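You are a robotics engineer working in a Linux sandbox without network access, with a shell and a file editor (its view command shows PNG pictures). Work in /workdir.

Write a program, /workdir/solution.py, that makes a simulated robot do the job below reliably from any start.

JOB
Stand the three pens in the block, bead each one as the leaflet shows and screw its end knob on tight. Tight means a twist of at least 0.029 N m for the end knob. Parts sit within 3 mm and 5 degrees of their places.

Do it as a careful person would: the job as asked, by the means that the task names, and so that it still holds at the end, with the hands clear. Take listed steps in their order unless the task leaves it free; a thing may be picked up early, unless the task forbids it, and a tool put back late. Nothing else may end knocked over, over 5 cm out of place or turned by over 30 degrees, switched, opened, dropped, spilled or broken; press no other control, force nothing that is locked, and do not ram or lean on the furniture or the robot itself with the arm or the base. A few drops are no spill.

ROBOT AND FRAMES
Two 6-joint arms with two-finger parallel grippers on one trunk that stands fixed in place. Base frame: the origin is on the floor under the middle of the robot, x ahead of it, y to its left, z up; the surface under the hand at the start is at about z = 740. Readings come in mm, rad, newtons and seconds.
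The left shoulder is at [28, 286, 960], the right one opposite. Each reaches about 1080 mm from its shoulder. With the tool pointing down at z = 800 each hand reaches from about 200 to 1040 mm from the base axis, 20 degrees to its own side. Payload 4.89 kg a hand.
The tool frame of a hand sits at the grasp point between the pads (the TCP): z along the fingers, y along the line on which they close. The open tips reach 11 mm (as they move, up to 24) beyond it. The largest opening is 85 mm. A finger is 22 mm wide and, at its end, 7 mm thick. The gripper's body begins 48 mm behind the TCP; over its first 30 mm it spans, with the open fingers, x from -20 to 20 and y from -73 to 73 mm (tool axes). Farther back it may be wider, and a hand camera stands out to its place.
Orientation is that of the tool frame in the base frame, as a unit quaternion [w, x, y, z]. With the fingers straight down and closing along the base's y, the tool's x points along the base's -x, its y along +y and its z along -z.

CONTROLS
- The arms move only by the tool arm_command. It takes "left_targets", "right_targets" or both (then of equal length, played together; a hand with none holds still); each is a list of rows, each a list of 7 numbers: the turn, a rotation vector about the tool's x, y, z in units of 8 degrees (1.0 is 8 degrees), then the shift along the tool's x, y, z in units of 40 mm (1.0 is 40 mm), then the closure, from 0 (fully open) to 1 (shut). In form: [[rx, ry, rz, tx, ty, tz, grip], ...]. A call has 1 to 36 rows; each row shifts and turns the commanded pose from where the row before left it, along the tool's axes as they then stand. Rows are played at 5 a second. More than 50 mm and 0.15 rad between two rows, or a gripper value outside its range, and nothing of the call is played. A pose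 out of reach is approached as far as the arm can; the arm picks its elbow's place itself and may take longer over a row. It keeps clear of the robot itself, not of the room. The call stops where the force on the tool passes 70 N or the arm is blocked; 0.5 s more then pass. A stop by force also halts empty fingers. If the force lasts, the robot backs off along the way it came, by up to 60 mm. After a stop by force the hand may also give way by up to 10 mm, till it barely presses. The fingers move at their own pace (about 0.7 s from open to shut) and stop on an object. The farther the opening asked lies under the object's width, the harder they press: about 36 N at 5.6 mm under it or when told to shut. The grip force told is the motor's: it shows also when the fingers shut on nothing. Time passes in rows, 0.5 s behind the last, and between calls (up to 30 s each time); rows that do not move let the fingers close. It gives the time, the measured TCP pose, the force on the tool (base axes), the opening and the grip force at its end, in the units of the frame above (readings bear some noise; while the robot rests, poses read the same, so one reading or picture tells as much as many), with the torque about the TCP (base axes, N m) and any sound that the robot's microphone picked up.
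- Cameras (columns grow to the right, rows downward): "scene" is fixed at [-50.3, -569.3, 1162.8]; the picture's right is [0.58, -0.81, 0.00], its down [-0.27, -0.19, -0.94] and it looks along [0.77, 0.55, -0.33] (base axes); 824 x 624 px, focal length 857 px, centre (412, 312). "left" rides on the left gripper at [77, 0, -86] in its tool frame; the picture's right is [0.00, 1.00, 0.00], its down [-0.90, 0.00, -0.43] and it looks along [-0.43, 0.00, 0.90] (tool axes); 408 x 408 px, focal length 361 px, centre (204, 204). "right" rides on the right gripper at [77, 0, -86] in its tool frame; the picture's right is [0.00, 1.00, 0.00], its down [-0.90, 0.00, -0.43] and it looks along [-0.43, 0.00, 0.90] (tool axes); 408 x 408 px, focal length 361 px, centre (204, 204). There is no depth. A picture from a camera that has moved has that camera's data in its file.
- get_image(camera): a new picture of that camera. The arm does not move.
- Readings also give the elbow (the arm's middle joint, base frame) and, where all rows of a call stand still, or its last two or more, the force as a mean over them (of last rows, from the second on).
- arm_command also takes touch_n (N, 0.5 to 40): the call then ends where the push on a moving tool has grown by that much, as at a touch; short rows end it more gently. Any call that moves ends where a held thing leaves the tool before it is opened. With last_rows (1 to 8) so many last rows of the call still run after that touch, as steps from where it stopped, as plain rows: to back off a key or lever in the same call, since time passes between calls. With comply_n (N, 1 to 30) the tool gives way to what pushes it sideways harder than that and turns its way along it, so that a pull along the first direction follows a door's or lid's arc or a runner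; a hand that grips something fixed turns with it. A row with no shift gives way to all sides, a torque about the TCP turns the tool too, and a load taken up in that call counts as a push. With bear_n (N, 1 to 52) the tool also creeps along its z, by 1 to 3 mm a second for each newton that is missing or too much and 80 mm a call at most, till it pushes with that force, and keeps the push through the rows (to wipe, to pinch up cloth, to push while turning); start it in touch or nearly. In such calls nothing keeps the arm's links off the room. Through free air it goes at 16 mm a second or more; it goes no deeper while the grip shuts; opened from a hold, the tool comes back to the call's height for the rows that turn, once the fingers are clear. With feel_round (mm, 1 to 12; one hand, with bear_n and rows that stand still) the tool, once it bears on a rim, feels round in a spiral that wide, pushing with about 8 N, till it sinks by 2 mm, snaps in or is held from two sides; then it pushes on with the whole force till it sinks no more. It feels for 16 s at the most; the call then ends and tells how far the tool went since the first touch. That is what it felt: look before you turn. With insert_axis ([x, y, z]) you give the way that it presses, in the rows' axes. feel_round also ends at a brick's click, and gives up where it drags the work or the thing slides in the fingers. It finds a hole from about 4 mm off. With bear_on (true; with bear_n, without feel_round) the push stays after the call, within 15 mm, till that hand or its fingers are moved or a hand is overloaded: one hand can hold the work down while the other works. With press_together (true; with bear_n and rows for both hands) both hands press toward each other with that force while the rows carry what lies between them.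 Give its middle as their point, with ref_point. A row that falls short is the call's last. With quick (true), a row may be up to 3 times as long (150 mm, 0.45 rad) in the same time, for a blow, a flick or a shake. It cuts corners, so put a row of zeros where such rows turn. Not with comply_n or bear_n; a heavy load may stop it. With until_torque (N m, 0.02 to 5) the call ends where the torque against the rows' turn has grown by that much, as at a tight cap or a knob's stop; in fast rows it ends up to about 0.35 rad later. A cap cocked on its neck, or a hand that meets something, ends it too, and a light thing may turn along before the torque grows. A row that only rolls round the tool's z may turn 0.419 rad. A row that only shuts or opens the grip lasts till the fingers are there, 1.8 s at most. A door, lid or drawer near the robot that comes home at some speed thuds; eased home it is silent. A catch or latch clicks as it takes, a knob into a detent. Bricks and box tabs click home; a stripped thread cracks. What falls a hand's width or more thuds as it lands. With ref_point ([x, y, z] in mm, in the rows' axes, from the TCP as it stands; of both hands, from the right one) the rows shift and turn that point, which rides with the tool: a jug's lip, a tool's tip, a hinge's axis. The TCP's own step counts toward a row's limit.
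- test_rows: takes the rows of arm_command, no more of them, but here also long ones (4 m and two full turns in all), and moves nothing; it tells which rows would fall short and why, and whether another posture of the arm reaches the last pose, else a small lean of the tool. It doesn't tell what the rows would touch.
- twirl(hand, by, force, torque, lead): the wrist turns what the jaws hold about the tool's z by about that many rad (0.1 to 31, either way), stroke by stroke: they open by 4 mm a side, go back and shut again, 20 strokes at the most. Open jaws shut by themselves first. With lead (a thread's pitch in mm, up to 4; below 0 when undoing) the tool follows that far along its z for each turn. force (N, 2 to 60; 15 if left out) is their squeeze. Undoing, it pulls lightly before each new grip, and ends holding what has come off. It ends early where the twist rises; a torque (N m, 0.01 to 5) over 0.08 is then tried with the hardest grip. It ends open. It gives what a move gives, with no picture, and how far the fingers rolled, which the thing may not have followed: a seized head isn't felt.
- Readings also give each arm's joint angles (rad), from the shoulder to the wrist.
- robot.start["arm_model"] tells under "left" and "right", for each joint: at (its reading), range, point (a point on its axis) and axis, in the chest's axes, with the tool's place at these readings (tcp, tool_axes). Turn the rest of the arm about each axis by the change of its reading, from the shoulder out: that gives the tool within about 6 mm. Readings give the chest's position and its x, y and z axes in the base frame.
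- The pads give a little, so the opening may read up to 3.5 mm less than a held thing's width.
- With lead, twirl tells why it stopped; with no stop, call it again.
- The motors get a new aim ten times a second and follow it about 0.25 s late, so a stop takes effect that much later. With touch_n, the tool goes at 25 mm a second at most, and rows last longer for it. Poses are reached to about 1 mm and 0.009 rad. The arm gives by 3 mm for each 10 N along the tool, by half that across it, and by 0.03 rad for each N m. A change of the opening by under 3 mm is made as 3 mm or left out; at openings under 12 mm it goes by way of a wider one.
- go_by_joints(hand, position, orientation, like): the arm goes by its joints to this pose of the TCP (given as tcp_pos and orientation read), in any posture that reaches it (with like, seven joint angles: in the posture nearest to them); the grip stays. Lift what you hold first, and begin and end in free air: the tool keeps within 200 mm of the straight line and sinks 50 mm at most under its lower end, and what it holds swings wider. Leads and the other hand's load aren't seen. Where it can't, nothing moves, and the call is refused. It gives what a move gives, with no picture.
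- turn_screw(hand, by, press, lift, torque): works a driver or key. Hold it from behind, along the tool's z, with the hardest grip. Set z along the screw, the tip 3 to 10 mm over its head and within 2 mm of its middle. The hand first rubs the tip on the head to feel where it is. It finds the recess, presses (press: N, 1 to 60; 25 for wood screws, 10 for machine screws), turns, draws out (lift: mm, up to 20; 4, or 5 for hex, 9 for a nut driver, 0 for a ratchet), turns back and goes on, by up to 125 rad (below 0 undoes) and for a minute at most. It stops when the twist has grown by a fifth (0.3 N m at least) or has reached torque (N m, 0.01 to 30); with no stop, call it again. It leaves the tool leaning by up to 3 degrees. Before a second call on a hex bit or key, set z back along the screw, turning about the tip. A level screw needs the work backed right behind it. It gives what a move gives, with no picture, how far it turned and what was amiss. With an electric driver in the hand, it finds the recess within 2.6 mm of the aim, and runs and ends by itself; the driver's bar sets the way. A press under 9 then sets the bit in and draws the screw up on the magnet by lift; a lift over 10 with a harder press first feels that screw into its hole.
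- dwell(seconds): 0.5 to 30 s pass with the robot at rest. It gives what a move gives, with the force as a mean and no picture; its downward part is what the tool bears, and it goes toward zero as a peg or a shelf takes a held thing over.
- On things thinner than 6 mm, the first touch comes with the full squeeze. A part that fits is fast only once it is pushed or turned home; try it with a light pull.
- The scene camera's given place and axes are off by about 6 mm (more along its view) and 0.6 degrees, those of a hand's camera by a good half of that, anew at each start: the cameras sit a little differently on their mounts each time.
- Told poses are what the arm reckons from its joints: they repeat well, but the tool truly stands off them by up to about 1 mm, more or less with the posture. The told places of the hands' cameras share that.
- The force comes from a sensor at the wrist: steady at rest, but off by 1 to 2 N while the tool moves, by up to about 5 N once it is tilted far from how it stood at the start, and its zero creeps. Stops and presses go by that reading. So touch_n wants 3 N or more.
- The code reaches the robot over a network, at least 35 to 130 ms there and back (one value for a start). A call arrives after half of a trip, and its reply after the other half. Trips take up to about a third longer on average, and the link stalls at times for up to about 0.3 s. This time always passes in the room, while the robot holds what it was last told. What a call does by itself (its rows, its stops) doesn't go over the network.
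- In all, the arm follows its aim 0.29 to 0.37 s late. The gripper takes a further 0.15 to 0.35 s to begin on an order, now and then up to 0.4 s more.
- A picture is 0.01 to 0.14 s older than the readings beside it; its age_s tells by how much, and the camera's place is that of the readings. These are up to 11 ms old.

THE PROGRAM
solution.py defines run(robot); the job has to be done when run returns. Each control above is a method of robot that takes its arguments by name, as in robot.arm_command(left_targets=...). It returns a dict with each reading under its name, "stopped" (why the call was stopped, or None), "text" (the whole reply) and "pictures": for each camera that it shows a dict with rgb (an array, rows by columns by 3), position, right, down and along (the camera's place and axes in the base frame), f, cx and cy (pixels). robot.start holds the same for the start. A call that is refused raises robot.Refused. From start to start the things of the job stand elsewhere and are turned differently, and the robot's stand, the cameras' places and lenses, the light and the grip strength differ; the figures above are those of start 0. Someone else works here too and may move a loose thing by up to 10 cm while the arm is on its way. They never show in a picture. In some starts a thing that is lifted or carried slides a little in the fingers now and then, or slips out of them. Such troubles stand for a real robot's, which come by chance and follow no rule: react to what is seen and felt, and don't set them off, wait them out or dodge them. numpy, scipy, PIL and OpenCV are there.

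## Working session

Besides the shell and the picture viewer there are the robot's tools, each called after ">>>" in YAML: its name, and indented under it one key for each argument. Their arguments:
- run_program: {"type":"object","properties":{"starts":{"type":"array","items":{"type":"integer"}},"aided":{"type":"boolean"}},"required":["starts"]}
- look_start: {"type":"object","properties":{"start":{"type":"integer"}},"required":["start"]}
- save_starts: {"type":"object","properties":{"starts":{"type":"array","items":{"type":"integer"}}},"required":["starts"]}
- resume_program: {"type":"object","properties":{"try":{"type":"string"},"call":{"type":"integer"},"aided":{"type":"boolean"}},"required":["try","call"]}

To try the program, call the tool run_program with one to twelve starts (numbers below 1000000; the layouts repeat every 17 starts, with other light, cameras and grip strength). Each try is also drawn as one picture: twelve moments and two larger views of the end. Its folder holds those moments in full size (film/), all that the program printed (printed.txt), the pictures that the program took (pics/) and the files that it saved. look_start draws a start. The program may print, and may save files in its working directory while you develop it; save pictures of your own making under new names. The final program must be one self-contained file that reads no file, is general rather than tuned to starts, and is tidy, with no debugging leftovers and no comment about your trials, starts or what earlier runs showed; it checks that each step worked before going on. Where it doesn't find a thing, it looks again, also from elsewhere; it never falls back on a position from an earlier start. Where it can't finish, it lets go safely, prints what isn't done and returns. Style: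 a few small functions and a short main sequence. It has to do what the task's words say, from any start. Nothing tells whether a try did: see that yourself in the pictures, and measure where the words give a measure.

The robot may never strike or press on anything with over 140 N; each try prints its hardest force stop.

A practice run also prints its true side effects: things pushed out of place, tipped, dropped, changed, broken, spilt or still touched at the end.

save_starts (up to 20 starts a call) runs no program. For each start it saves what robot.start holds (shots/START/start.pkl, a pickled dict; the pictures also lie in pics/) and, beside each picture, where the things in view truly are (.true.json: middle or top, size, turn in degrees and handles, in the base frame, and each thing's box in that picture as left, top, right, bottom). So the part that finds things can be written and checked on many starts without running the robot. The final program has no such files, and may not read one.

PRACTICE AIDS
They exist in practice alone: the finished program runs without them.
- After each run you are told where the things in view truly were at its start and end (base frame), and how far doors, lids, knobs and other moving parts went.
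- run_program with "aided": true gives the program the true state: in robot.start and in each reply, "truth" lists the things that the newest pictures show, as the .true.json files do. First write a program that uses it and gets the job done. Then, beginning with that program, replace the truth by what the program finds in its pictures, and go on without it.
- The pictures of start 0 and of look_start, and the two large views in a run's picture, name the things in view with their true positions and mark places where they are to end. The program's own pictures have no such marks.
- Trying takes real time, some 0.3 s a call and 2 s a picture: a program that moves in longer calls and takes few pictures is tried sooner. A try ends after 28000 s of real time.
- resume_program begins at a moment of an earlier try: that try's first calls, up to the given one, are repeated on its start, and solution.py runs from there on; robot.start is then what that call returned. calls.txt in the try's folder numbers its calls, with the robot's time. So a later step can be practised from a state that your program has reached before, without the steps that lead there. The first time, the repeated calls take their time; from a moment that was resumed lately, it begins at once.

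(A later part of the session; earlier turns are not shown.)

```bash
cd /workdir && cat src/c_find.py
```

```text
def grid(xs, ys, z=0.):
    x, y = np.meshgrid(xs, ys, indexing="ij")
    return np.stack([x, y, np.full(x.shape, z)], -1)


# ---------------------------------------------------------------- finding things on the table

CELL = 2.
PLAN = grid(np.arange(300, 1000, CELL), np.arange(-760, 520, CELL))


def mosaic(views, height):
    """The plane at this height seen from above, each place from the view that faces it best."""
    points = PLAN + height * UP
    facing = np.array([view.shows(points) * unit(view.eye - points)[..., 2] for view in views])
    best = facing.argmax(0)
    return sum(view.colours(points) * ((best == k) & (facing[k] > 0))[..., None] for k, view in enumerate(views))


def nearness(points, place, spread):
    """A weight that falls from 1 as the points lie farther from a place on the table."""
    return 1 / (1 + np.sum((points - place)[..., :2] ** 2, -1) / spread ** 2)


def shifted(image, offset):
    return np.roll(image, tuple(-np.round(offset[:2] / CELL).astype(int)), (0, 1))


def best_match(score, headings, height):
    """The pose at which score(axes), a map over the plan, is highest, and that score."""
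    peaks = []
    for heading in headings:
        values = score(turn(heading * UP))
        peaks.append((values.max(), values.argmax(), heading))
    value, cell, heading = max(peaks)
    return Pose(PLAN.reshape(-1, 3)[cell] + height * UP, turn(heading * UP)), value


def find_block(views):
    """The middle of the block's top: three dark holes in a row, each ringed by walnut."""
    plan = mosaic(views, BLOCK_TOP)
    light, wood = cv2.blur(plan[..., 0], (3, 3)), likeness(cv2.blur(plan, (3, 3)), "walnut")
    ring = 11 * level(np.arange(0, 360, 45))
    dark = np.min([shifted(light, d) for d in ring], 0) - light
    holes = cv2.blur(np.sqrt(np.clip(dark, 0, 1.2) * np.mean([shifted(wood, d) for d in ring], 0)), (3, 3))
    block, score = best_match(lambda axes: np.prod([shifted(holes, axes @ d) for d in HOLES], 0),
                              np.arange(0, 180, 2), BLOCK_TOP)
    if score < .2:
        raise Trouble("the block is not in sight")
    return block


def trace_block(views, last):
    """The block's rough pose, from a slab of walnut near its last place; pens may hide its holes."""
    wood = cv2.blur(likeness(mosaic(views, BLOCK_TOP), "walnut"), (3, 3))
    near = np.linalg.norm((PLAN - last.p)[..., :2], axis=-1) < 120

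    def score(axes):
        *top, left, right = (sum(shifted(wood, axes @ (x, y, 0)) for x in np.linspace(-90, 90, 10))
                             for y in (-31, -12, 12, 31, -52, 52))
        return near * (sum(top) / 4 - np.maximum(left, right))
    block, _ = best_match(score, bearing(last.x) + np.arange(-60, 61, 2), BLOCK_TOP)
    return block if abs(block(HOLES) - last(HOLES)).max() > 12 else last


def measure_block(views, rough):
    """The block's pose from its outline in close views, where these show it clearly."""
    block, quality = fit_outline(views, rough, [(BLOCK_SHAPE, "walnut")], (5, 5, 0, 0, 0, 3), (25, 15, 10, 7, 4, 3, 2))
    return block if quality > .2 else rough


def hole_pixel(view, place):
    """Where the middle of an empty hole near this place is in the picture, or None."""
    patch = grid(*2 * [np.arange(-10, 10.1, .25)])
    ring = level(np.arange(0, 360, 15))
    light = cv2.blur(view.colours(place + patch)[..., 0], (25, 25))
    place = place + patch.reshape(-1, 3)[light.argmin()]
    for _ in range(4):
        wood = np.median(view.colours(place + 8.5 * ring)[:, 0])
        dark = np.clip((.7 - np.exp(view.colours(place + patch)[..., 0] - wood)) / .2, 0, 1)
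        dark *= np.linalg.norm(patch, axis=-1) < 7
        place = place + np.tensordot(dark, patch, 2) / (dark.sum() + 1e-9)
    if 70 < dark.sum() / 16 < 115 and view.shows(place + 8 * ring).all():
        return view.project(place)


def sight_holes(views, block):
    return [(view, hole, pixel) for view in views for hole in HOLES
            if (pixel := hole_pixel(view, block(hole))) is not None]


def calibrate(arm, views, block):
    """Fit the camera's mount and the block's pose to the holes as they are seen from several sides."""
    seen = sight_holes(views, block)

    def misfit(x):
        arm.mount = Pose(x[:3], turn(x[3:6]))
        pose = block.moved(x[6:9], x[9] * UP)
        return np.concatenate([view.project(pose(hole)) - pixel for view, hole, pixel in seen]
                              + [.2 * x / [2.5, 2.5, 4, .25, .25, .25, 9, 9, 1, 5]])
    x = least_squares(misfit, np.zeros(10), loss="soft_l1", f_scale=.3).x
    if len(seen) < 12 or np.median(abs(misfit(x)[:-10])) > .4:
        arm.mount = Pose((0, 0, 0))
        raise Trouble(f"the {arm.name} camera does not see the block's holes well")
    return block.moved(x[6:9], x[9] * UP)


def heart_side(views, block):
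    """The block's pose turned so that the heart faces its -y, which puts the leaflet's left pen at -x."""
    patch = grid(np.linspace(-5, 5, 5), np.linspace(-4, 4, 5)).reshape(-1, 3)[:, [0, 2, 1]] - [0, 35.5, 22]
    votes = []
    for pose in (block, block.moved(0, 180 * UP)):
        for view in views:
            spots = pose(np.array([patch, patch + 35 * X, patch - 35 * X]))
            if unit(view.eye - spots[0, 0]) @ -pose.y > .2 and view.shows(spots).all():
                heart, *beside = np.median(view.colours(spots)[..., 0], 1)
                votes.append((heart - min(beside) > .25) == (pose is block))
    if len(votes) < 2 or abs(np.mean(votes) - .5) < .2:
        raise Trouble("the block's heart is not in sight")
    return block if np.mean(votes) > .5 else block.moved(0, 180 * UP)


def find_mat(views):
    """The middle of the bead mat's top, from its narrow wooden rim."""
    warmth = mosaic(views, MAT_TOP)[..., 2]
    rim = cv2.blur(np.minimum(cv2.morphologyEx(warmth, cv2.MORPH_TOPHAT, np.ones((6, 6))), .2), (2, 2), anchor=(0, 0))
    marks = [np.array(d) * (MAT_SIZE - 5) / 2 for t in np.linspace(-.9, .9, 9)
             for d in ((t, 1, 0), (t, -1, 0), (1, t, 0), (-1, t, 0))]
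    mat, score = best_match(lambda axes: sum(shifted(rim, axes @ d) for d in marks) / len(marks),
                            np.arange(0, 180, 1.5), MAT_TOP)
    if score < .07:
        raise Trouble("the bead mat is not in sight")
    return mat


def find_leaflet(views, least):
    """An x, no less than the given one, that is safely short of where the leaflet's print begins."""
    x, y, _ = np.moveaxis(PLAN, -1, 0)
    ink = cv2.morphologyEx(mosaic(views, TABLE)[..., 0], cv2.MORPH_BLACKHAT, np.ones((9, 9))) > .2
    return max(least, x[ink & (x > least + 10) & (abs(y) < 300)].min(initial=x.max()) - 28)


def find_barrel(views, colour, height, odds):
    """The likeliest middle of a lying pen's barrel as it appears at this height, with its x along the pen."""
    like = cv2.blur(likeness(mosaic(views, height), colour), (3, 3))

    def score(axes):
        line = sum(shifted(like, axes[:, 0] * t) for t in np.linspace(-28, 28, 8)) / 8
        beside = np.maximum(shifted(line, 13 * axes[:, 1]), shifted(line, -13 * axes[:, 1]))
        return odds * (line - beside - .15 * (shifted(like, 40 * axes[:, 0]) + shifted(like, -40 * axes[:, 0])))
    return best_match(score, np.arange(0, 180, 3), height)[0]


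def crossing(eyes, points):
    """The point nearest to the rays from these eyes through these points."""
    across = [np.eye(3) - np.outer(d, d) for d in unit(np.array(points) - eyes)]
    return np.linalg.solve(sum(across), sum(a @ eye for a, eye in zip(across, eyes)))


def pointing(p, z):
    """A pose at p with this z and a level y."""
    return Pose(p, leaning(bearing(z), slant(z)) @ turn(bearing(z) * UP))


def pen_pieces(colour):
    return [(BARREL_SHAPE, colour), (ROD_SHAPE, KNOB), (CONE_SHAPE, KNOB)]


def sight_pen(views, colour, odds):
    """A lying pen's rough pose (at its tip, z toward the rod) from high views."""
    barrel = find_barrel(views, colour, TABLE + 18, odds)
    rod = np.outer(np.arange(COLLAR + 20, PEN_LENGTH - 5, 2), UP)
    ways = [pointing(barrel.p - np.mean(BARREL) * z, z) for z in (barrel.x, -barrel.x)]

    def shine(pen):
        return sum(np.median([likeness(view.colours(pen(rod + d * Y)), KNOB) for d in range(-6, 7)], 1).max()
                   for view in views if view.shows(pen(rod)).all())
    return max(ways, key=shine)


def measure_pen(views, colour, place):
    """The pose of a pen that lies near this place, from close views."""
    barrels = [find_barrel([view], colour, place[2], nearness(PLAN, place, 100)) for view in views]
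    half, middle = np.ptp(BARREL) / 2, np.mean(BARREL)
    a, b = (crossing([view.eye for view in views], [q.p + s * np.sign(q.x @ barrels[0].x) * q.x for q in barrels])
            for s in (-half, half))
    pen = pointing((a + b) / 2 - middle * unit(b - a), unit(b - a))
    pen, _ = fit_outline(views, pen, [(BARREL_SHAPE, colour)], (3, 3, 3, 2, 2, 2), (10, 6, 4))
    (quality, pen), (other, _) = sorted(
        (fit_outline(views, way, pen_pieces(colour), (3, 3, 3, 2, 2, 2))[::-1]
         for way in (pen, pointing(pen(2 * middle * UP), -pen.z))), key=lambda fit: -fit[0])
    if quality < .45 or other > .85 * quality:
        raise Trouble(f"the {colour} pen is not seen clearly")
    return pointing(pen.p, pen.z)


def barrel_shows(view, pen, colour):
    """Whether a good stretch of a pen's barrel is seen at this pose."""
    points = pen(np.outer(np.arange(*BARREL), UP))
    return np.sum(view.shows(points) & (likeness(view.colours(points), colour) > .1)) > 15


def pen_slide(view, pen):
    """How far a held pen has slid toward its tip, from where its barrel meets the brass cone and collar."""
    slides = np.arange(-10, 36, .25)
    heights = np.add.outer(BARREL, [-1, 1]).reshape(4, 1) - slides
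    cone, front, back, collar = view.colours(pen(heights[..., None] * UP))[..., 2]
    score = np.convolve(cone - front + collar - back, np.ones(7), "same")
    return slides[score.argmax()]


def roundness(view, points, radius):
    """How well the picture's edges run round each of these points at this radius, from -1 to 1."""
    light = cv2.GaussianBlur(view.image[..., 0], (0, 0), .7)
    dx, dy = (cv2.Sobel(light, -1, *order, scale=1 / 8) for order in ((1, 0), (0, 1)))
    grain = np.dstack([dx * dx - dy * dy, 2 * dx * dy]) / (dx * dx + dy * dy + .006 ** 2)[..., None]
    headings = np.arange(0, 360, 20)[:, None]
    rim = view.project(points) + radius * view.f / view.told.local(points)[:, 2, None] * level(headings)[..., :2]
    return (view.read(rim, grain) * level(2 * headings)[..., :2]).sum(-1).mean(0)


def blob_scores(view, points):
    """For each kind of part, how much the view looks as if one had its middle at each of these points."""
    middles = view.project(points)
    spokes = view.f / view.told.local(points)[:, 2, None] * level(np.arange(0, 360, 30))[:, None, :2]
    scores = {}
    for shape in set(SHAPES.values()):
        inside, limb, outside = (middles + spokes * (shape.width / 2 + d) for d in (-2.7, -.3, 3.3))
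        ground = view.read(outside)
        steps = np.maximum(contrast(view.read(inside), ground), contrast(view.read(limb), ground))
        edge = 1 / np.mean(1 / (.01 + steps), 0)
        for kind in (kind for kind in SHAPES if SHAPES[kind] is shape):
            like = likeness(view.image, kind)
            spill = 0 if kind == "white" else view.read(outside, like).mean(0)
            scores[kind] = edge * (view.read(inside, like).mean(0) * (1 - spill)) ** 2
    for kind in ("white", "black"):
        scores[kind] *= np.clip(2.5 * roundness(view, points, SMALL.width / 2 - .5) - .6, 0, 1.5)
    return scores


def part_shows(views, kind, pose):
    """Whether the outline and the colour of a part are seen at this pose. White is the table's colour too."""
    fit, quality = fit_outline(views, pose, [(SHAPES[kind], kind)], (.4, .4, .4, 0, 0, 0), (5, 5, 5))
    ring = .3 * SHAPES[kind].width * level(np.arange(0, 360, 30))
    like = min(likeness(view.colours(pose.p + ring @ view.told.axes.T), kind).mean() for view in views)
    return np.linalg.norm(fit.p - pose.p) < 2 and like > .25 and quality > (.42 if kind == "white" else .3)


def spot_parts(views, ground, possible):
    """For each kind of part its likely places as (score, place). ground holds a point for each cell of the plan."""
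    points = ground + 7 * UP
    totals, seen = {kind: 0 for kind in SHAPES}, .5
    for view in views:
        shown = (cv2.erode(view.shows(points).astype("B"), np.ones((9, 9))) > 0) & possible
        seen = seen + shown
        for kind, values in blob_scores(view, points[shown]).items():
            score = np.zeros(shown.shape, "f")
            score[shown] = values
            totals[kind] += shown * (score + cv2.dilate(score, np.ones((3, 3)))) / 2
    places = {}
    for kind, total in totals.items():
        score = total / seen
        peaks = (score == cv2.dilate(score, np.ones((11, 11)))) & (score > .015)
        places[kind] = sorted(zip(score[peaks], points[peaks]), key=lambda found: -found[0])[:6]
    return places


def bore_evidence(views, kind, centre, axes):
    """For each of these axes, how well dark mouths show where that would put the part's bore."""
    ring = level(np.arange(0, 360, 45))
    across = unit(np.cross(axes, (.01, .02, 1)))
    rings = ring[:, :1] * across[:, None] + ring[:, 1:2] * np.cross(axes, across)[:, None]
    evidence = 0
    for view, end in product(views, (-1,) if kind == KNOB else (-1, 1)):
        mouths = centre + end * SHAPES[kind].height / 2 * axes
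        facing = np.clip(end * axes @ unit(view.eye - centre) - .1, 0, .5) * 2
        inner, outer = (view.colours(mouths[:, None] + r * rings)[..., 0] for r in (1.1, 3.3))
        evidence += facing * (np.tanh((np.quantile(outer, .3, axis=1) - inner.mean(1)) / .5) - .2)
    return evidence / len(views)


def likely_bores(views, kind, centre):
    """The ways a loose part's bore may point: the one that looks best, and those in which the part can rest."""
    spiral = np.arange(6000)
    height = 1 - spiral / 3000
    axes = level(spiral * 137.508) * np.sqrt(1 - height ** 2)[:, None] + np.outer(height, UP)
    bores = [axes[bore_evidence(views, kind, centre, axes).argmax()]]
    if SHAPES[kind] not in (SMALL, LARGE):
        lying = product((90, 129) if kind == KNOB else (90,), range(0, 360 if kind == KNOB else 180, 30))
        bores += [leaning(heading, tilt) @ UP for tilt, heading in [(0, 0), *lying]]
    return bores


def measure_part(views, kind, place, upright=False):
    """The pose of a bead or knob near this place, its z along the bore, from close views."""
    shape = SHAPES[kind]
    blob = shape if shape in (SMALL, LARGE) else ball(shape.width / 2 + 1, 13)
    centre = fit_outline(views, Pose(place), [(blob, kind)], (3, 3, 3, 0, 0, 0), (10, 7, 4, 3))[0].p
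    slack = (1, 1, 1) + 3 * (0 if blob is shape else 4 if shape is HEXAGON else .7,)
    bores, fits = [UP] if upright else likely_bores(views, kind, centre), []
    for bore, roll in product(bores, (0, 15, 30, 45) if shape is HEXAGON else (0,)):
        start = pointing(centre, bore).moved(0, roll * bore)
        pose, quality = fit_outline(views, start, [(shape, kind)], slack, (3, 3, 2, 2))
        fits.append((quality + .4 * bore_evidence(views, kind, pose.p, pose.z[None])[0], pose))
    pose = max(fits, key=lambda fit: fit[0])[1]
    if not part_shows(views, kind, pose):
        raise Trouble(f"the {kind} part is not where it seemed to be")
    if kind != KNOB and pose.z[2] < 0:
        pose = pose.moved(0, 180 * pose.x)
    return pose


def measure_rod(views, seat, covered):
    """The pose of the pen that stands at this seat, from the rod above the height that beads cover."""
    def shine(points):
        sides = [[likeness(view.colours(points + d * view.told.x), KNOB) for d in (0, -2.6, 2.6)] for view in views]
        return np.mean([middle - (left + right) / 2 for middle, left, right in sides], 0)
    axes = unit(grid(*2 * [np.arange(-8, 8.1, .4)], PEN_LENGTH).reshape(-1, 3))
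    bare = np.linspace(max(covered + 2, PEN_LENGTH - 25), PEN_LENGTH - 1, 8)
    axis = axes[shine(seat + axes[:, None] * bare[:, None]).mean(1).argmax()]
    rod = lathe([(covered, ROD_RADIUS), (PEN_LENGTH, ROD_RADIUS)])
    pen, quality = fit_outline(views, pointing(seat, axis), [(rod, KNOB)], (.3, .3, .7, .4, .4, 0), (3, 2, 2))
    within, beyond = (shine(pen(np.outer(heights, UP))).mean() for heights in (bare, PEN_LENGTH + np.arange(7, 12)))
    if quality < .3 or within < .1 or beyond > .6 * within:
        raise Trouble("no pen is seen seated in the hole")
    return pen


def slippage(view, shape, pose):
    """How far a held part's outline is from where it was taken."""
    shifts, scores = np.arange(-9, 9.1, .2), []
    for shift in shifts:
        _, pixels, normals = outline(view, pose.moved(shift * view.tool.x), shape)
        steps = contrast(view.read(pixels - 1.5 * normals), view.read(pixels + 1.5 * normals))
        scores.append(np.sum(np.minimum(steps, .4) * (view.read(pixels, view.free) > .99)))
    return shifts[np.argmax(scores)]
```

```bash
cd /workdir && cat src/d_arm.py
```

```text
# ---------------------------------------------------------------- the arms

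WIDE = 85.                                       # the fingers' largest opening
TIP = 24.                                        # how far the nearly shut fingers reach beyond the TCP
EYE, SIGHT = np.array([77., 0, -86]), np.array([-.43, 0, .903])    # the hand camera, in the tool frame
Load = namedtuple("Load", "kind pose")           # a held part or pen ("pink pen") and its pose in the hand
Posture = namedtuple("Posture", "reachable spin links")


def attitude(spin, tilt=0.):
    """Tool axes: the camera faces the heading spin, and the fingers lean that way by tilt."""
    return leaning(spin, -tilt) @ turn(spin * UP) @ np.diag([-1., 1, -1])


def box_points(*spans):
    """Points about 12 mm apart on the faces of a box given by its three spans."""
    points = np.array(list(product(*(np.linspace(a, b, int((b - a) / 12) + 2) for a, b in spans))))
    return points[np.isclose(points[..., None], np.array(spans)).any((1, 2))]


# The gripper's body, the box on its back, the camera and the wrist, each 3 mm oversize.
HAND = np.vstack([box_points((-23, 23), (-70, 70), (-88, -48)), box_points((-60, -33), (-21, 21), (-128, -82)),
                  box_points((61, 103), (-17, 17), (-123, -80)),
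                  lathe([(z, 41 if z > -150 else 50) for z in range(-290, -80, 18)], 16).points])


class Arm:
    def __init__(self, robot, name, side):
        self.robot, self.name, self.side = robot, name, side
        self.shoulder = np.array([60., 420. * side, 960.])
        self.home = Pose((330, 540 * side, 1060), attitude(0))
        self.mount = Pose((0, 0, 0))
        self.offset = np.zeros(3)                # how far off this arm's own camera places the block
        self.opening, self.load = WIDE, None
        self.note(robot.start)
        self.aim = self.start = self.pose

    def note(self, reply):
        w, *xyz = reply[f"{self.name}_orientation"]
        self.pose = Pose(reply[f"{self.name}_tcp_pos"], Rotation.from_quat([*xyz, w]).as_matrix())
        self.gap, self.twist = reply[f"{self.name}_finger_gap"], reply[f"{self.name}_ft_torque"][2]

    @property
    def away(self):
        return np.linalg.norm(self.aim.p - self.home.p) > 10

    def outward(self, place):
        """The heading of the arm's plane when its wrist is over this place. The wrist rolls 170 either way from it."""
        d = place - self.shoulder
        return bearing(d) + self.side * np.degrees(np.arcsin(min(1, 134 / np.hypot(*d[:2]))))

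    def posture(self, tool):
        """Whether the arm reaches a tool pose, about what spin the wrist's roll gives it, and the links as rods."""
        wrist = tool.p - 242 * tool.z
        heading = self.outward(wrist)
        out, across = level(heading), level(heading + 90)
        knuckle = unit(np.cross(tool.z, across))
        roll = np.degrees(np.arctan2(-tool.y @ knuckle, -tool.x @ knuckle))
        forearm_end = wrist - 100 * knuckle + 127 * self.side * across
        u, v = (forearm_end - self.shoulder) @ out, forearm_end[2] - self.shoulder[2]
        span = np.hypot(u, v)
        rise = np.arctan2(v, u) + np.arccos(np.clip((425 ** 2 + span ** 2 - 392 ** 2) / (850 * span), -1, 1))
        elbow = self.shoulder + 425 * (np.cos(rise) * out + np.sin(rise) * UP)
        links = [(elbow - 150 * self.side * across, elbow, 65), (elbow, forearm_end, 45),
                 (forearm_end, wrist - 100 * knuckle, 48), (wrist - 120 * knuckle, wrist, 48),
                 (wrist - 20 * tool.z, tool(-105 * UP), 42), (tool(EYE - 14 * UP), tool(-100 * UP), 26),
                 (tool(-100 * UP), tool(10 * UP), 40)]
        supple = 250 < span < 808 and abs(roll) < 160 and abs(tool.z @ across) < .93
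        return Posture(supple and forearm_end[2] > TABLE + 100, heading + roll, links)

    def reaches(self, tool):
        return self.posture(tool).reachable

    def line(self, start, end, step=45.):
        """The poses of a straight move that keeps to the wrist's range of roll."""
        ends = []
        for tool in (start, end):
            lean = unit(np.cross(tool.z, UP)) * slant(-tool.z)
            spin, near = bearing(-turn(-lean) @ tool.x), self.posture(tool).spin
            ends.append(np.r_[tool.p, lean, near + (spin - near + 180) % 360 - 180])
        d = ends[1] - ends[0]
        count = int(max(np.linalg.norm(d[:3]) / step, (np.linalg.norm(d[3:6]) + abs(d[6])) / 8)) + 1
        return [Pose(q[:3], turn(q[3:6]) @ attitude(q[6])) for q in np.linspace(*ends, count + 1)[1:]]

    def play(self, path, **options):
        """Move through these poses. Tells whether the touch or twist that the options ask for ended the move."""
        rows = [[*rotation_vector(a.axes.T @ b.axes) / 8, *a.local(b.p) / 40, 1 - self.opening / WIDE]
                for a, b in zip([self.aim] + path, path)]
        for first in range(0, len(rows), 36):
            targets = {f"{self.name}_targets": np.array(rows[first:first + 36]).tolist()}
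            reply = self.robot.arm_command(**targets, **options)
            self.note(reply)
            if stopped := reply["stopped"]:
                self.aim = self.pose
                if not (options and "asked" in stopped):
                    raise Trouble(f"the {self.name} arm {stopped}")
                return True
        miss, skew = self.pose.p - path[-1].p, rotation_vector(self.pose.axes @ path[-1].axes.T)
        share = 1 if np.linalg.norm(miss) > 1.5 else .35
        self.aim = path[-1].moved(share * miss, share * skew)
        return False

    def go(self, *stops):
        """Move straight from pose to pose, come to rest, and make up for a miss at the end."""
        for _ in range(3):
            path = [q for a, b in zip((self.aim,) + stops, stops) for q in self.line(a, b)]
            self.play(path + 2 * path[-1:])
            if np.linalg.norm(self.pose.p - stops[-1].p) <= 1.5:
                return
            stops = stops[-1:]
        raise Trouble(f"the {self.name} arm falls short")

    def feel(self, tool, step, force=3):
        """Creep to a pose. Tells whether a touch ended the move early."""
        return self.play(self.line(self.aim, tool, step), touch_n=force)

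    def roll(self, angle, **options):
        """Turn the tool about its own axis, clockwise as seen from the wrist."""
        steps = np.linspace(0, angle, int(abs(angle) / 21) + 2)[1:]
        return self.play([self.aim @ Pose((0, 0, 0), turn(step * UP)) for step in steps], **options)

    def lift(self, height):
        self.go(self.aim.moved(height * UP))

    def grip(self, opening):
        self.opening = opening
        self.note(self.robot.arm_command(**{f"{self.name}_targets": [6 * [0.] + [1 - opening / WIDE]]}))

    def release(self, opening):
        self.grip(opening)
        self.load = None

    def snap(self):
        return View(self.robot.get_image(camera=self.name)["pictures"][self.name], self)


def arms_apart(first, second):
    """The least gap between two postures' links; the grippers, which come last, may meet."""
    a, b = (np.array([(*p, radius) for start, end, radius in posture.links for p in np.linspace(start, end, 12)])
            for posture in (first, second))
    gaps = np.linalg.norm(a[:, None, :3] - b[:, :3], axis=2) - a[:, None, 3] - b[:, 3]
    return min(gaps[:-12].min(), gaps[:, :-12].min())


# ---------------------------------------------------------------- what stands where

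def box_distance(points, pose, low, high):
    q = pose.local(points)
    q = np.maximum(np.array(low) - q, q - np.array(high))
    return np.linalg.norm(np.maximum(q, 0), axis=-1) + np.minimum(q.max(-1), 0)


def stack_height(beads):
    """How far above the pen's tip these beads end."""
    return COLLAR + sum(SHAPES[kind].height for kind in beads)


class Scene:
    """What is known of the table, and moves that keep clear of it."""

    def __init__(self, robot):
        self.arms = [Arm(robot, "left", 1), Arm(robot, "right", -1)]
        self.block = self.mat = None
        self.mishaps = 0                         # after each one the pictures are taken from other places
        self.back = np.inf                       # the leaflet, which leans back, stands beyond this x
        self.cradles = {}                        # pen colour: its pose as it lay in the rack
        self.lying = {}                          # pen colour: its pose now
        self.filled = set()                      # the colours of the pens that may be in their holes
        self.standing = {}                       # pen colour: the parts seen on it so far
        self.topmost = {}                        # pen colour: the pose of its last part when that was put on
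        self.tight = set()                       # the colours of the pens whose knobs were felt to be tight
        self.loose = {kind: [] for kind in SHAPES}    # likely places as (score, place), the best first
        self.misses = []                         # (kind, place) where a close look did not show the thing

    def other(self, arm):
        return self.arms[arm is self.arms[0]]

    def seat(self, colour, arm=None):
        """Where this pen's tip stands in the block, as an arm places it."""
        return self.block(HOLES[list(LEAFLET).index(colour)] - DEPTH * UP) + (arm.offset if arm else 0)

    def left_over(self, kind):
        """How many parts of a kind still lie loose."""
        taken = [part for parts in self.standing.values() for part in parts]
        taken += [arm.load.kind for arm in self.arms if arm.load]
        return (len(LEAFLET) if kind == KNOB else 1) - taken.count(kind)

    def ground(self, points, margin=0.):
        """The height of the table, mat or block under these points, each grown by the margin."""
        def within(pose, size):
            return (abs(pose.local(points)[..., :2]) < size[:2] / 2 + margin).all(-1)
        return np.select([within(self.block, BLOCK_SIZE - 6), within(self.mat, MAT_SIZE - 10 - 4 * margin),
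                          within(self.mat, MAT_SIZE)], [BLOCK_TOP, MAT_TOP, TABLE + MAT_SIZE[2]], TABLE)

    def room(self, points, but=None, fixed=False):
        """How far each point is from the things on the table, but for the part at a given place, or all loose parts."""
        gaps = [box_distance(points, self.block, BLOCK_SIZE * (-.5, -.5, -1), BLOCK_SIZE * (.5, .5, 0)),
                box_distance(points, self.mat, -MAT_SIZE / 2, MAT_SIZE / 2) + 99 * (points[..., 2] > MAT_TOP - 1)]
        back = self.back if but is None else max(self.back, but[0] + 10)
        gaps.append((back - points[..., 0]) * .94 + (points[..., 2] - TABLE) * .34)
        gaps += [box_distance(points, pen, (low, -27, near), (20, 27, far))
                 for pen in self.cradles.values() for low, near, far in ((15, 0, 101), (-3, 17, 25), (-3, 72, 80))]
        gaps += [box_distance(points, pen, 5 * UP, PEN_LENGTH * UP) - 6 for pen in self.lying.values()]
        for colour in self.filled:
            gaps.append(box_distance(points, Pose(self.seat(colour)), 0 * UP, (PEN_LENGTH - 3) * UP) - 13)
        for kind in [] if fixed else SHAPES:
            gaps += [np.linalg.norm(points - place, axis=-1) - SHAPES[kind].width / 2 - 2.5
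                     for _, place in self.loose[kind][:self.left_over(kind)]
                     if but is None or np.linalg.norm(place - but) > 9]
        return np.min(gaps, 0)

    def hidden(self, view, place):
        """Whether something stands in the line of sight to a place."""
        return self.room(np.linspace(place + 35 * unit(view.eye - place), view.eye), fixed=True).min() < 3

    def clearance(self, tool, opening, but=None, load=None):
        """The hand's least gap to the things on the table, and its least height over the ground."""
        finger = finger_points(opening)
        points = [HAND, finger, finger * (1, -1, 1)]
        if load and load.kind not in SHAPES:
            points.append(load.pose(np.outer(np.arange(-30, PEN_LENGTH + 1, 5), UP)))    # it may slide
        points = tool(np.vstack(points))
        return self.room(points, but).min(), (points[:, 2] - self.ground(points, 2)).min()

    def overhead(self, arm, tool):
        """The pose right above this one in which the hand and its load pass over the pens."""
        hang = TIP + 3 if slant(-tool.z) < 25 and not (arm.load and arm.load.kind not in SHAPES) else 70
        return tool.moved(max(0, SEAT + PEN_LENGTH + 15 + hang - tool.p[2]) * UP)

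    def can_visit(self, arm, tool):
        """Whether the arm can come down to this pose, the end of its forearm keeping clear of the table's things."""
        posture = arm.posture(tool)
        return (posture.reachable and arm.reaches(self.overhead(arm, tool))
                and self.room(np.array(posture.links[2][:2]), fixed=True).min() > 75)

    def travel(self, arm, tool):
        """Bring a hand to a pose, rising on the way no more than it has to."""
        ends = (arm.aim, tool)
        for height in np.linspace(min(end.p[2] for end in ends), max(self.overhead(arm, end).p[2] for end in ends), 6):
            first, last = (end.moved(max(0, height - end.p[2]) * UP) for end in ends)
            if self.mat is None or all(min(self.clearance(q, arm.opening, load=arm.load)) > 6 and arm.reaches(q)
                                       for q in arm.line(first, last, 12)):
                break
        arm.go(first, last, tool)

    def passage(self, arm, tool, other):
        """The stops on an arm's way from home to above a pose, past the other arm's posture, and the least gap."""
        ways = []
        for rise, swing in product((40, 110, 180, 0), (0, 150, 300)):
            above = self.overhead(arm, tool).moved(rise * UP)
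            stops = [arm.home, above.moved(swing * arm.side * Y), above]
            postures = [arm.posture(q) for a, b in zip(stops, stops[1:]) for q in arm.line(a, b)]
            ways.append((stops, min(arms_apart(q, other) if q.reachable else -99 for q in postures)))
            if ways[-1][1] > 45:
                break
        return max(ways, key=lambda way: way[1])

    def park(self, arm):
        other = self.other(arm)
        if arm.away and other.away:
            arm.go(*self.passage(arm, arm.aim, other.posture(other.aim))[0][::-1])
        elif arm.away:
            arm.go(self.overhead(arm, arm.aim), arm.home)

    def call(self, arm):
        """Make way for this arm."""
        self.park(self.other(arm))
        return arm

    def viewpoint(self, arm, target, spin, distance, tilt=0):
        """A clear pose from which the camera faces the target, as (cost, pose), or None."""
        for more, lean in sorted(product((0, 40, 80, 130), (0, 12, 24, 36, 48)), key=lambda m: m[0] + 3 * m[1]):
            axes = leaning(bearing(target - arm.shoulder), -lean) @ attitude(spin, tilt)
            tool = Pose(target - axes @ (EYE + (distance + more) * SIGHT), axes)
            sight = target + np.outer(np.arange(30, 120, 8), unit(tool(EYE) - target))
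            if (self.can_visit(arm, tool) and (self.ground(sight, 10) < sight[:, 2]).all()
                    and min(self.clearance(tool, arm.opening, load=arm.load)) > 5):
                return more + 3 * lean, tool

    def look_around(self, arm, target, distance):
        """Three pictures of a place from sides as far apart as may be."""
        spins = arm.outward(target) + np.arange(-150 + 10 * (self.mishaps % 3), 151, 30)
        options = [(spin, *found) for spin in spins if (found := self.viewpoint(arm, target, spin, distance))]
        if len(options) < 3:
            raise Trouble(f"the {arm.name} hand can't get a look at {np.round(target)}")
        best = min(combinations(options, 3), key=lambda three: sum(
            cost + 25 * abs(spin - arm.outward(target)) / 150 for spin, cost, _ in three) / 400
            + np.linalg.norm(sum(level(spin) for spin, _, _ in three)))
        views = []
        for _, _, tool in best:
            self.travel(arm, tool)
            views.append(arm.snap())
        return views

    def odds(self, kind, points, usual):
        """How likely a thing is at these points: more so near its usual place, less so where it was sought in vain."""
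        doubts = [1 - .6 * nearness(points, place, 30) for missed, place in self.misses if missed == kind]
        astray = (points[..., 0] > self.back) | (self.ground(points, 20) == BLOCK_TOP) & (kind not in SHAPES)
        return nearness(points, usual, 300) * np.prod(doubts, 0) * np.where(astray, .4, 1)

    @contextmanager
    def seeking(self, kind, place):
        """Note it when a close look at this place does not show the thing."""
        try:
            yield
        except Trouble:
            self.misses.append((kind, place))
            raise

    def notice(self, views):
        """Bring the likely places of loose parts up to date where these pictures show the table."""
        def shown(place):
            return sum(view.shows(place + 12 * level(np.arange(0, 360, 90))).all() for view in views) > 1
        ground = PLAN + self.ground(PLAN)[..., None] * UP
        possible = self.room(ground + 8 * UP, but=(self.back + 120) * X, fixed=True) > 5
        for kind, found in spot_parts(views, ground, possible).items():
            found = [(score * self.odds(kind, place, self.mat.p), place) for score, place in found]
            kept = [old for old in self.loose[kind]
                    if not shown(old[1]) and all(np.linalg.norm(old[1] - new[1]) > 15 for new in found)]
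            self.loose[kind] = sorted(kept + found, key=lambda entry: -entry[0])

    def forget(self, kind, place):
        self.loose[kind] = [entry for entry in self.loose[kind] if np.linalg.norm(entry[1] - place) > 12]

    def remember(self, kind, place):
        self.forget(kind, place)
        self.loose[kind].insert(0, (1., place))
```

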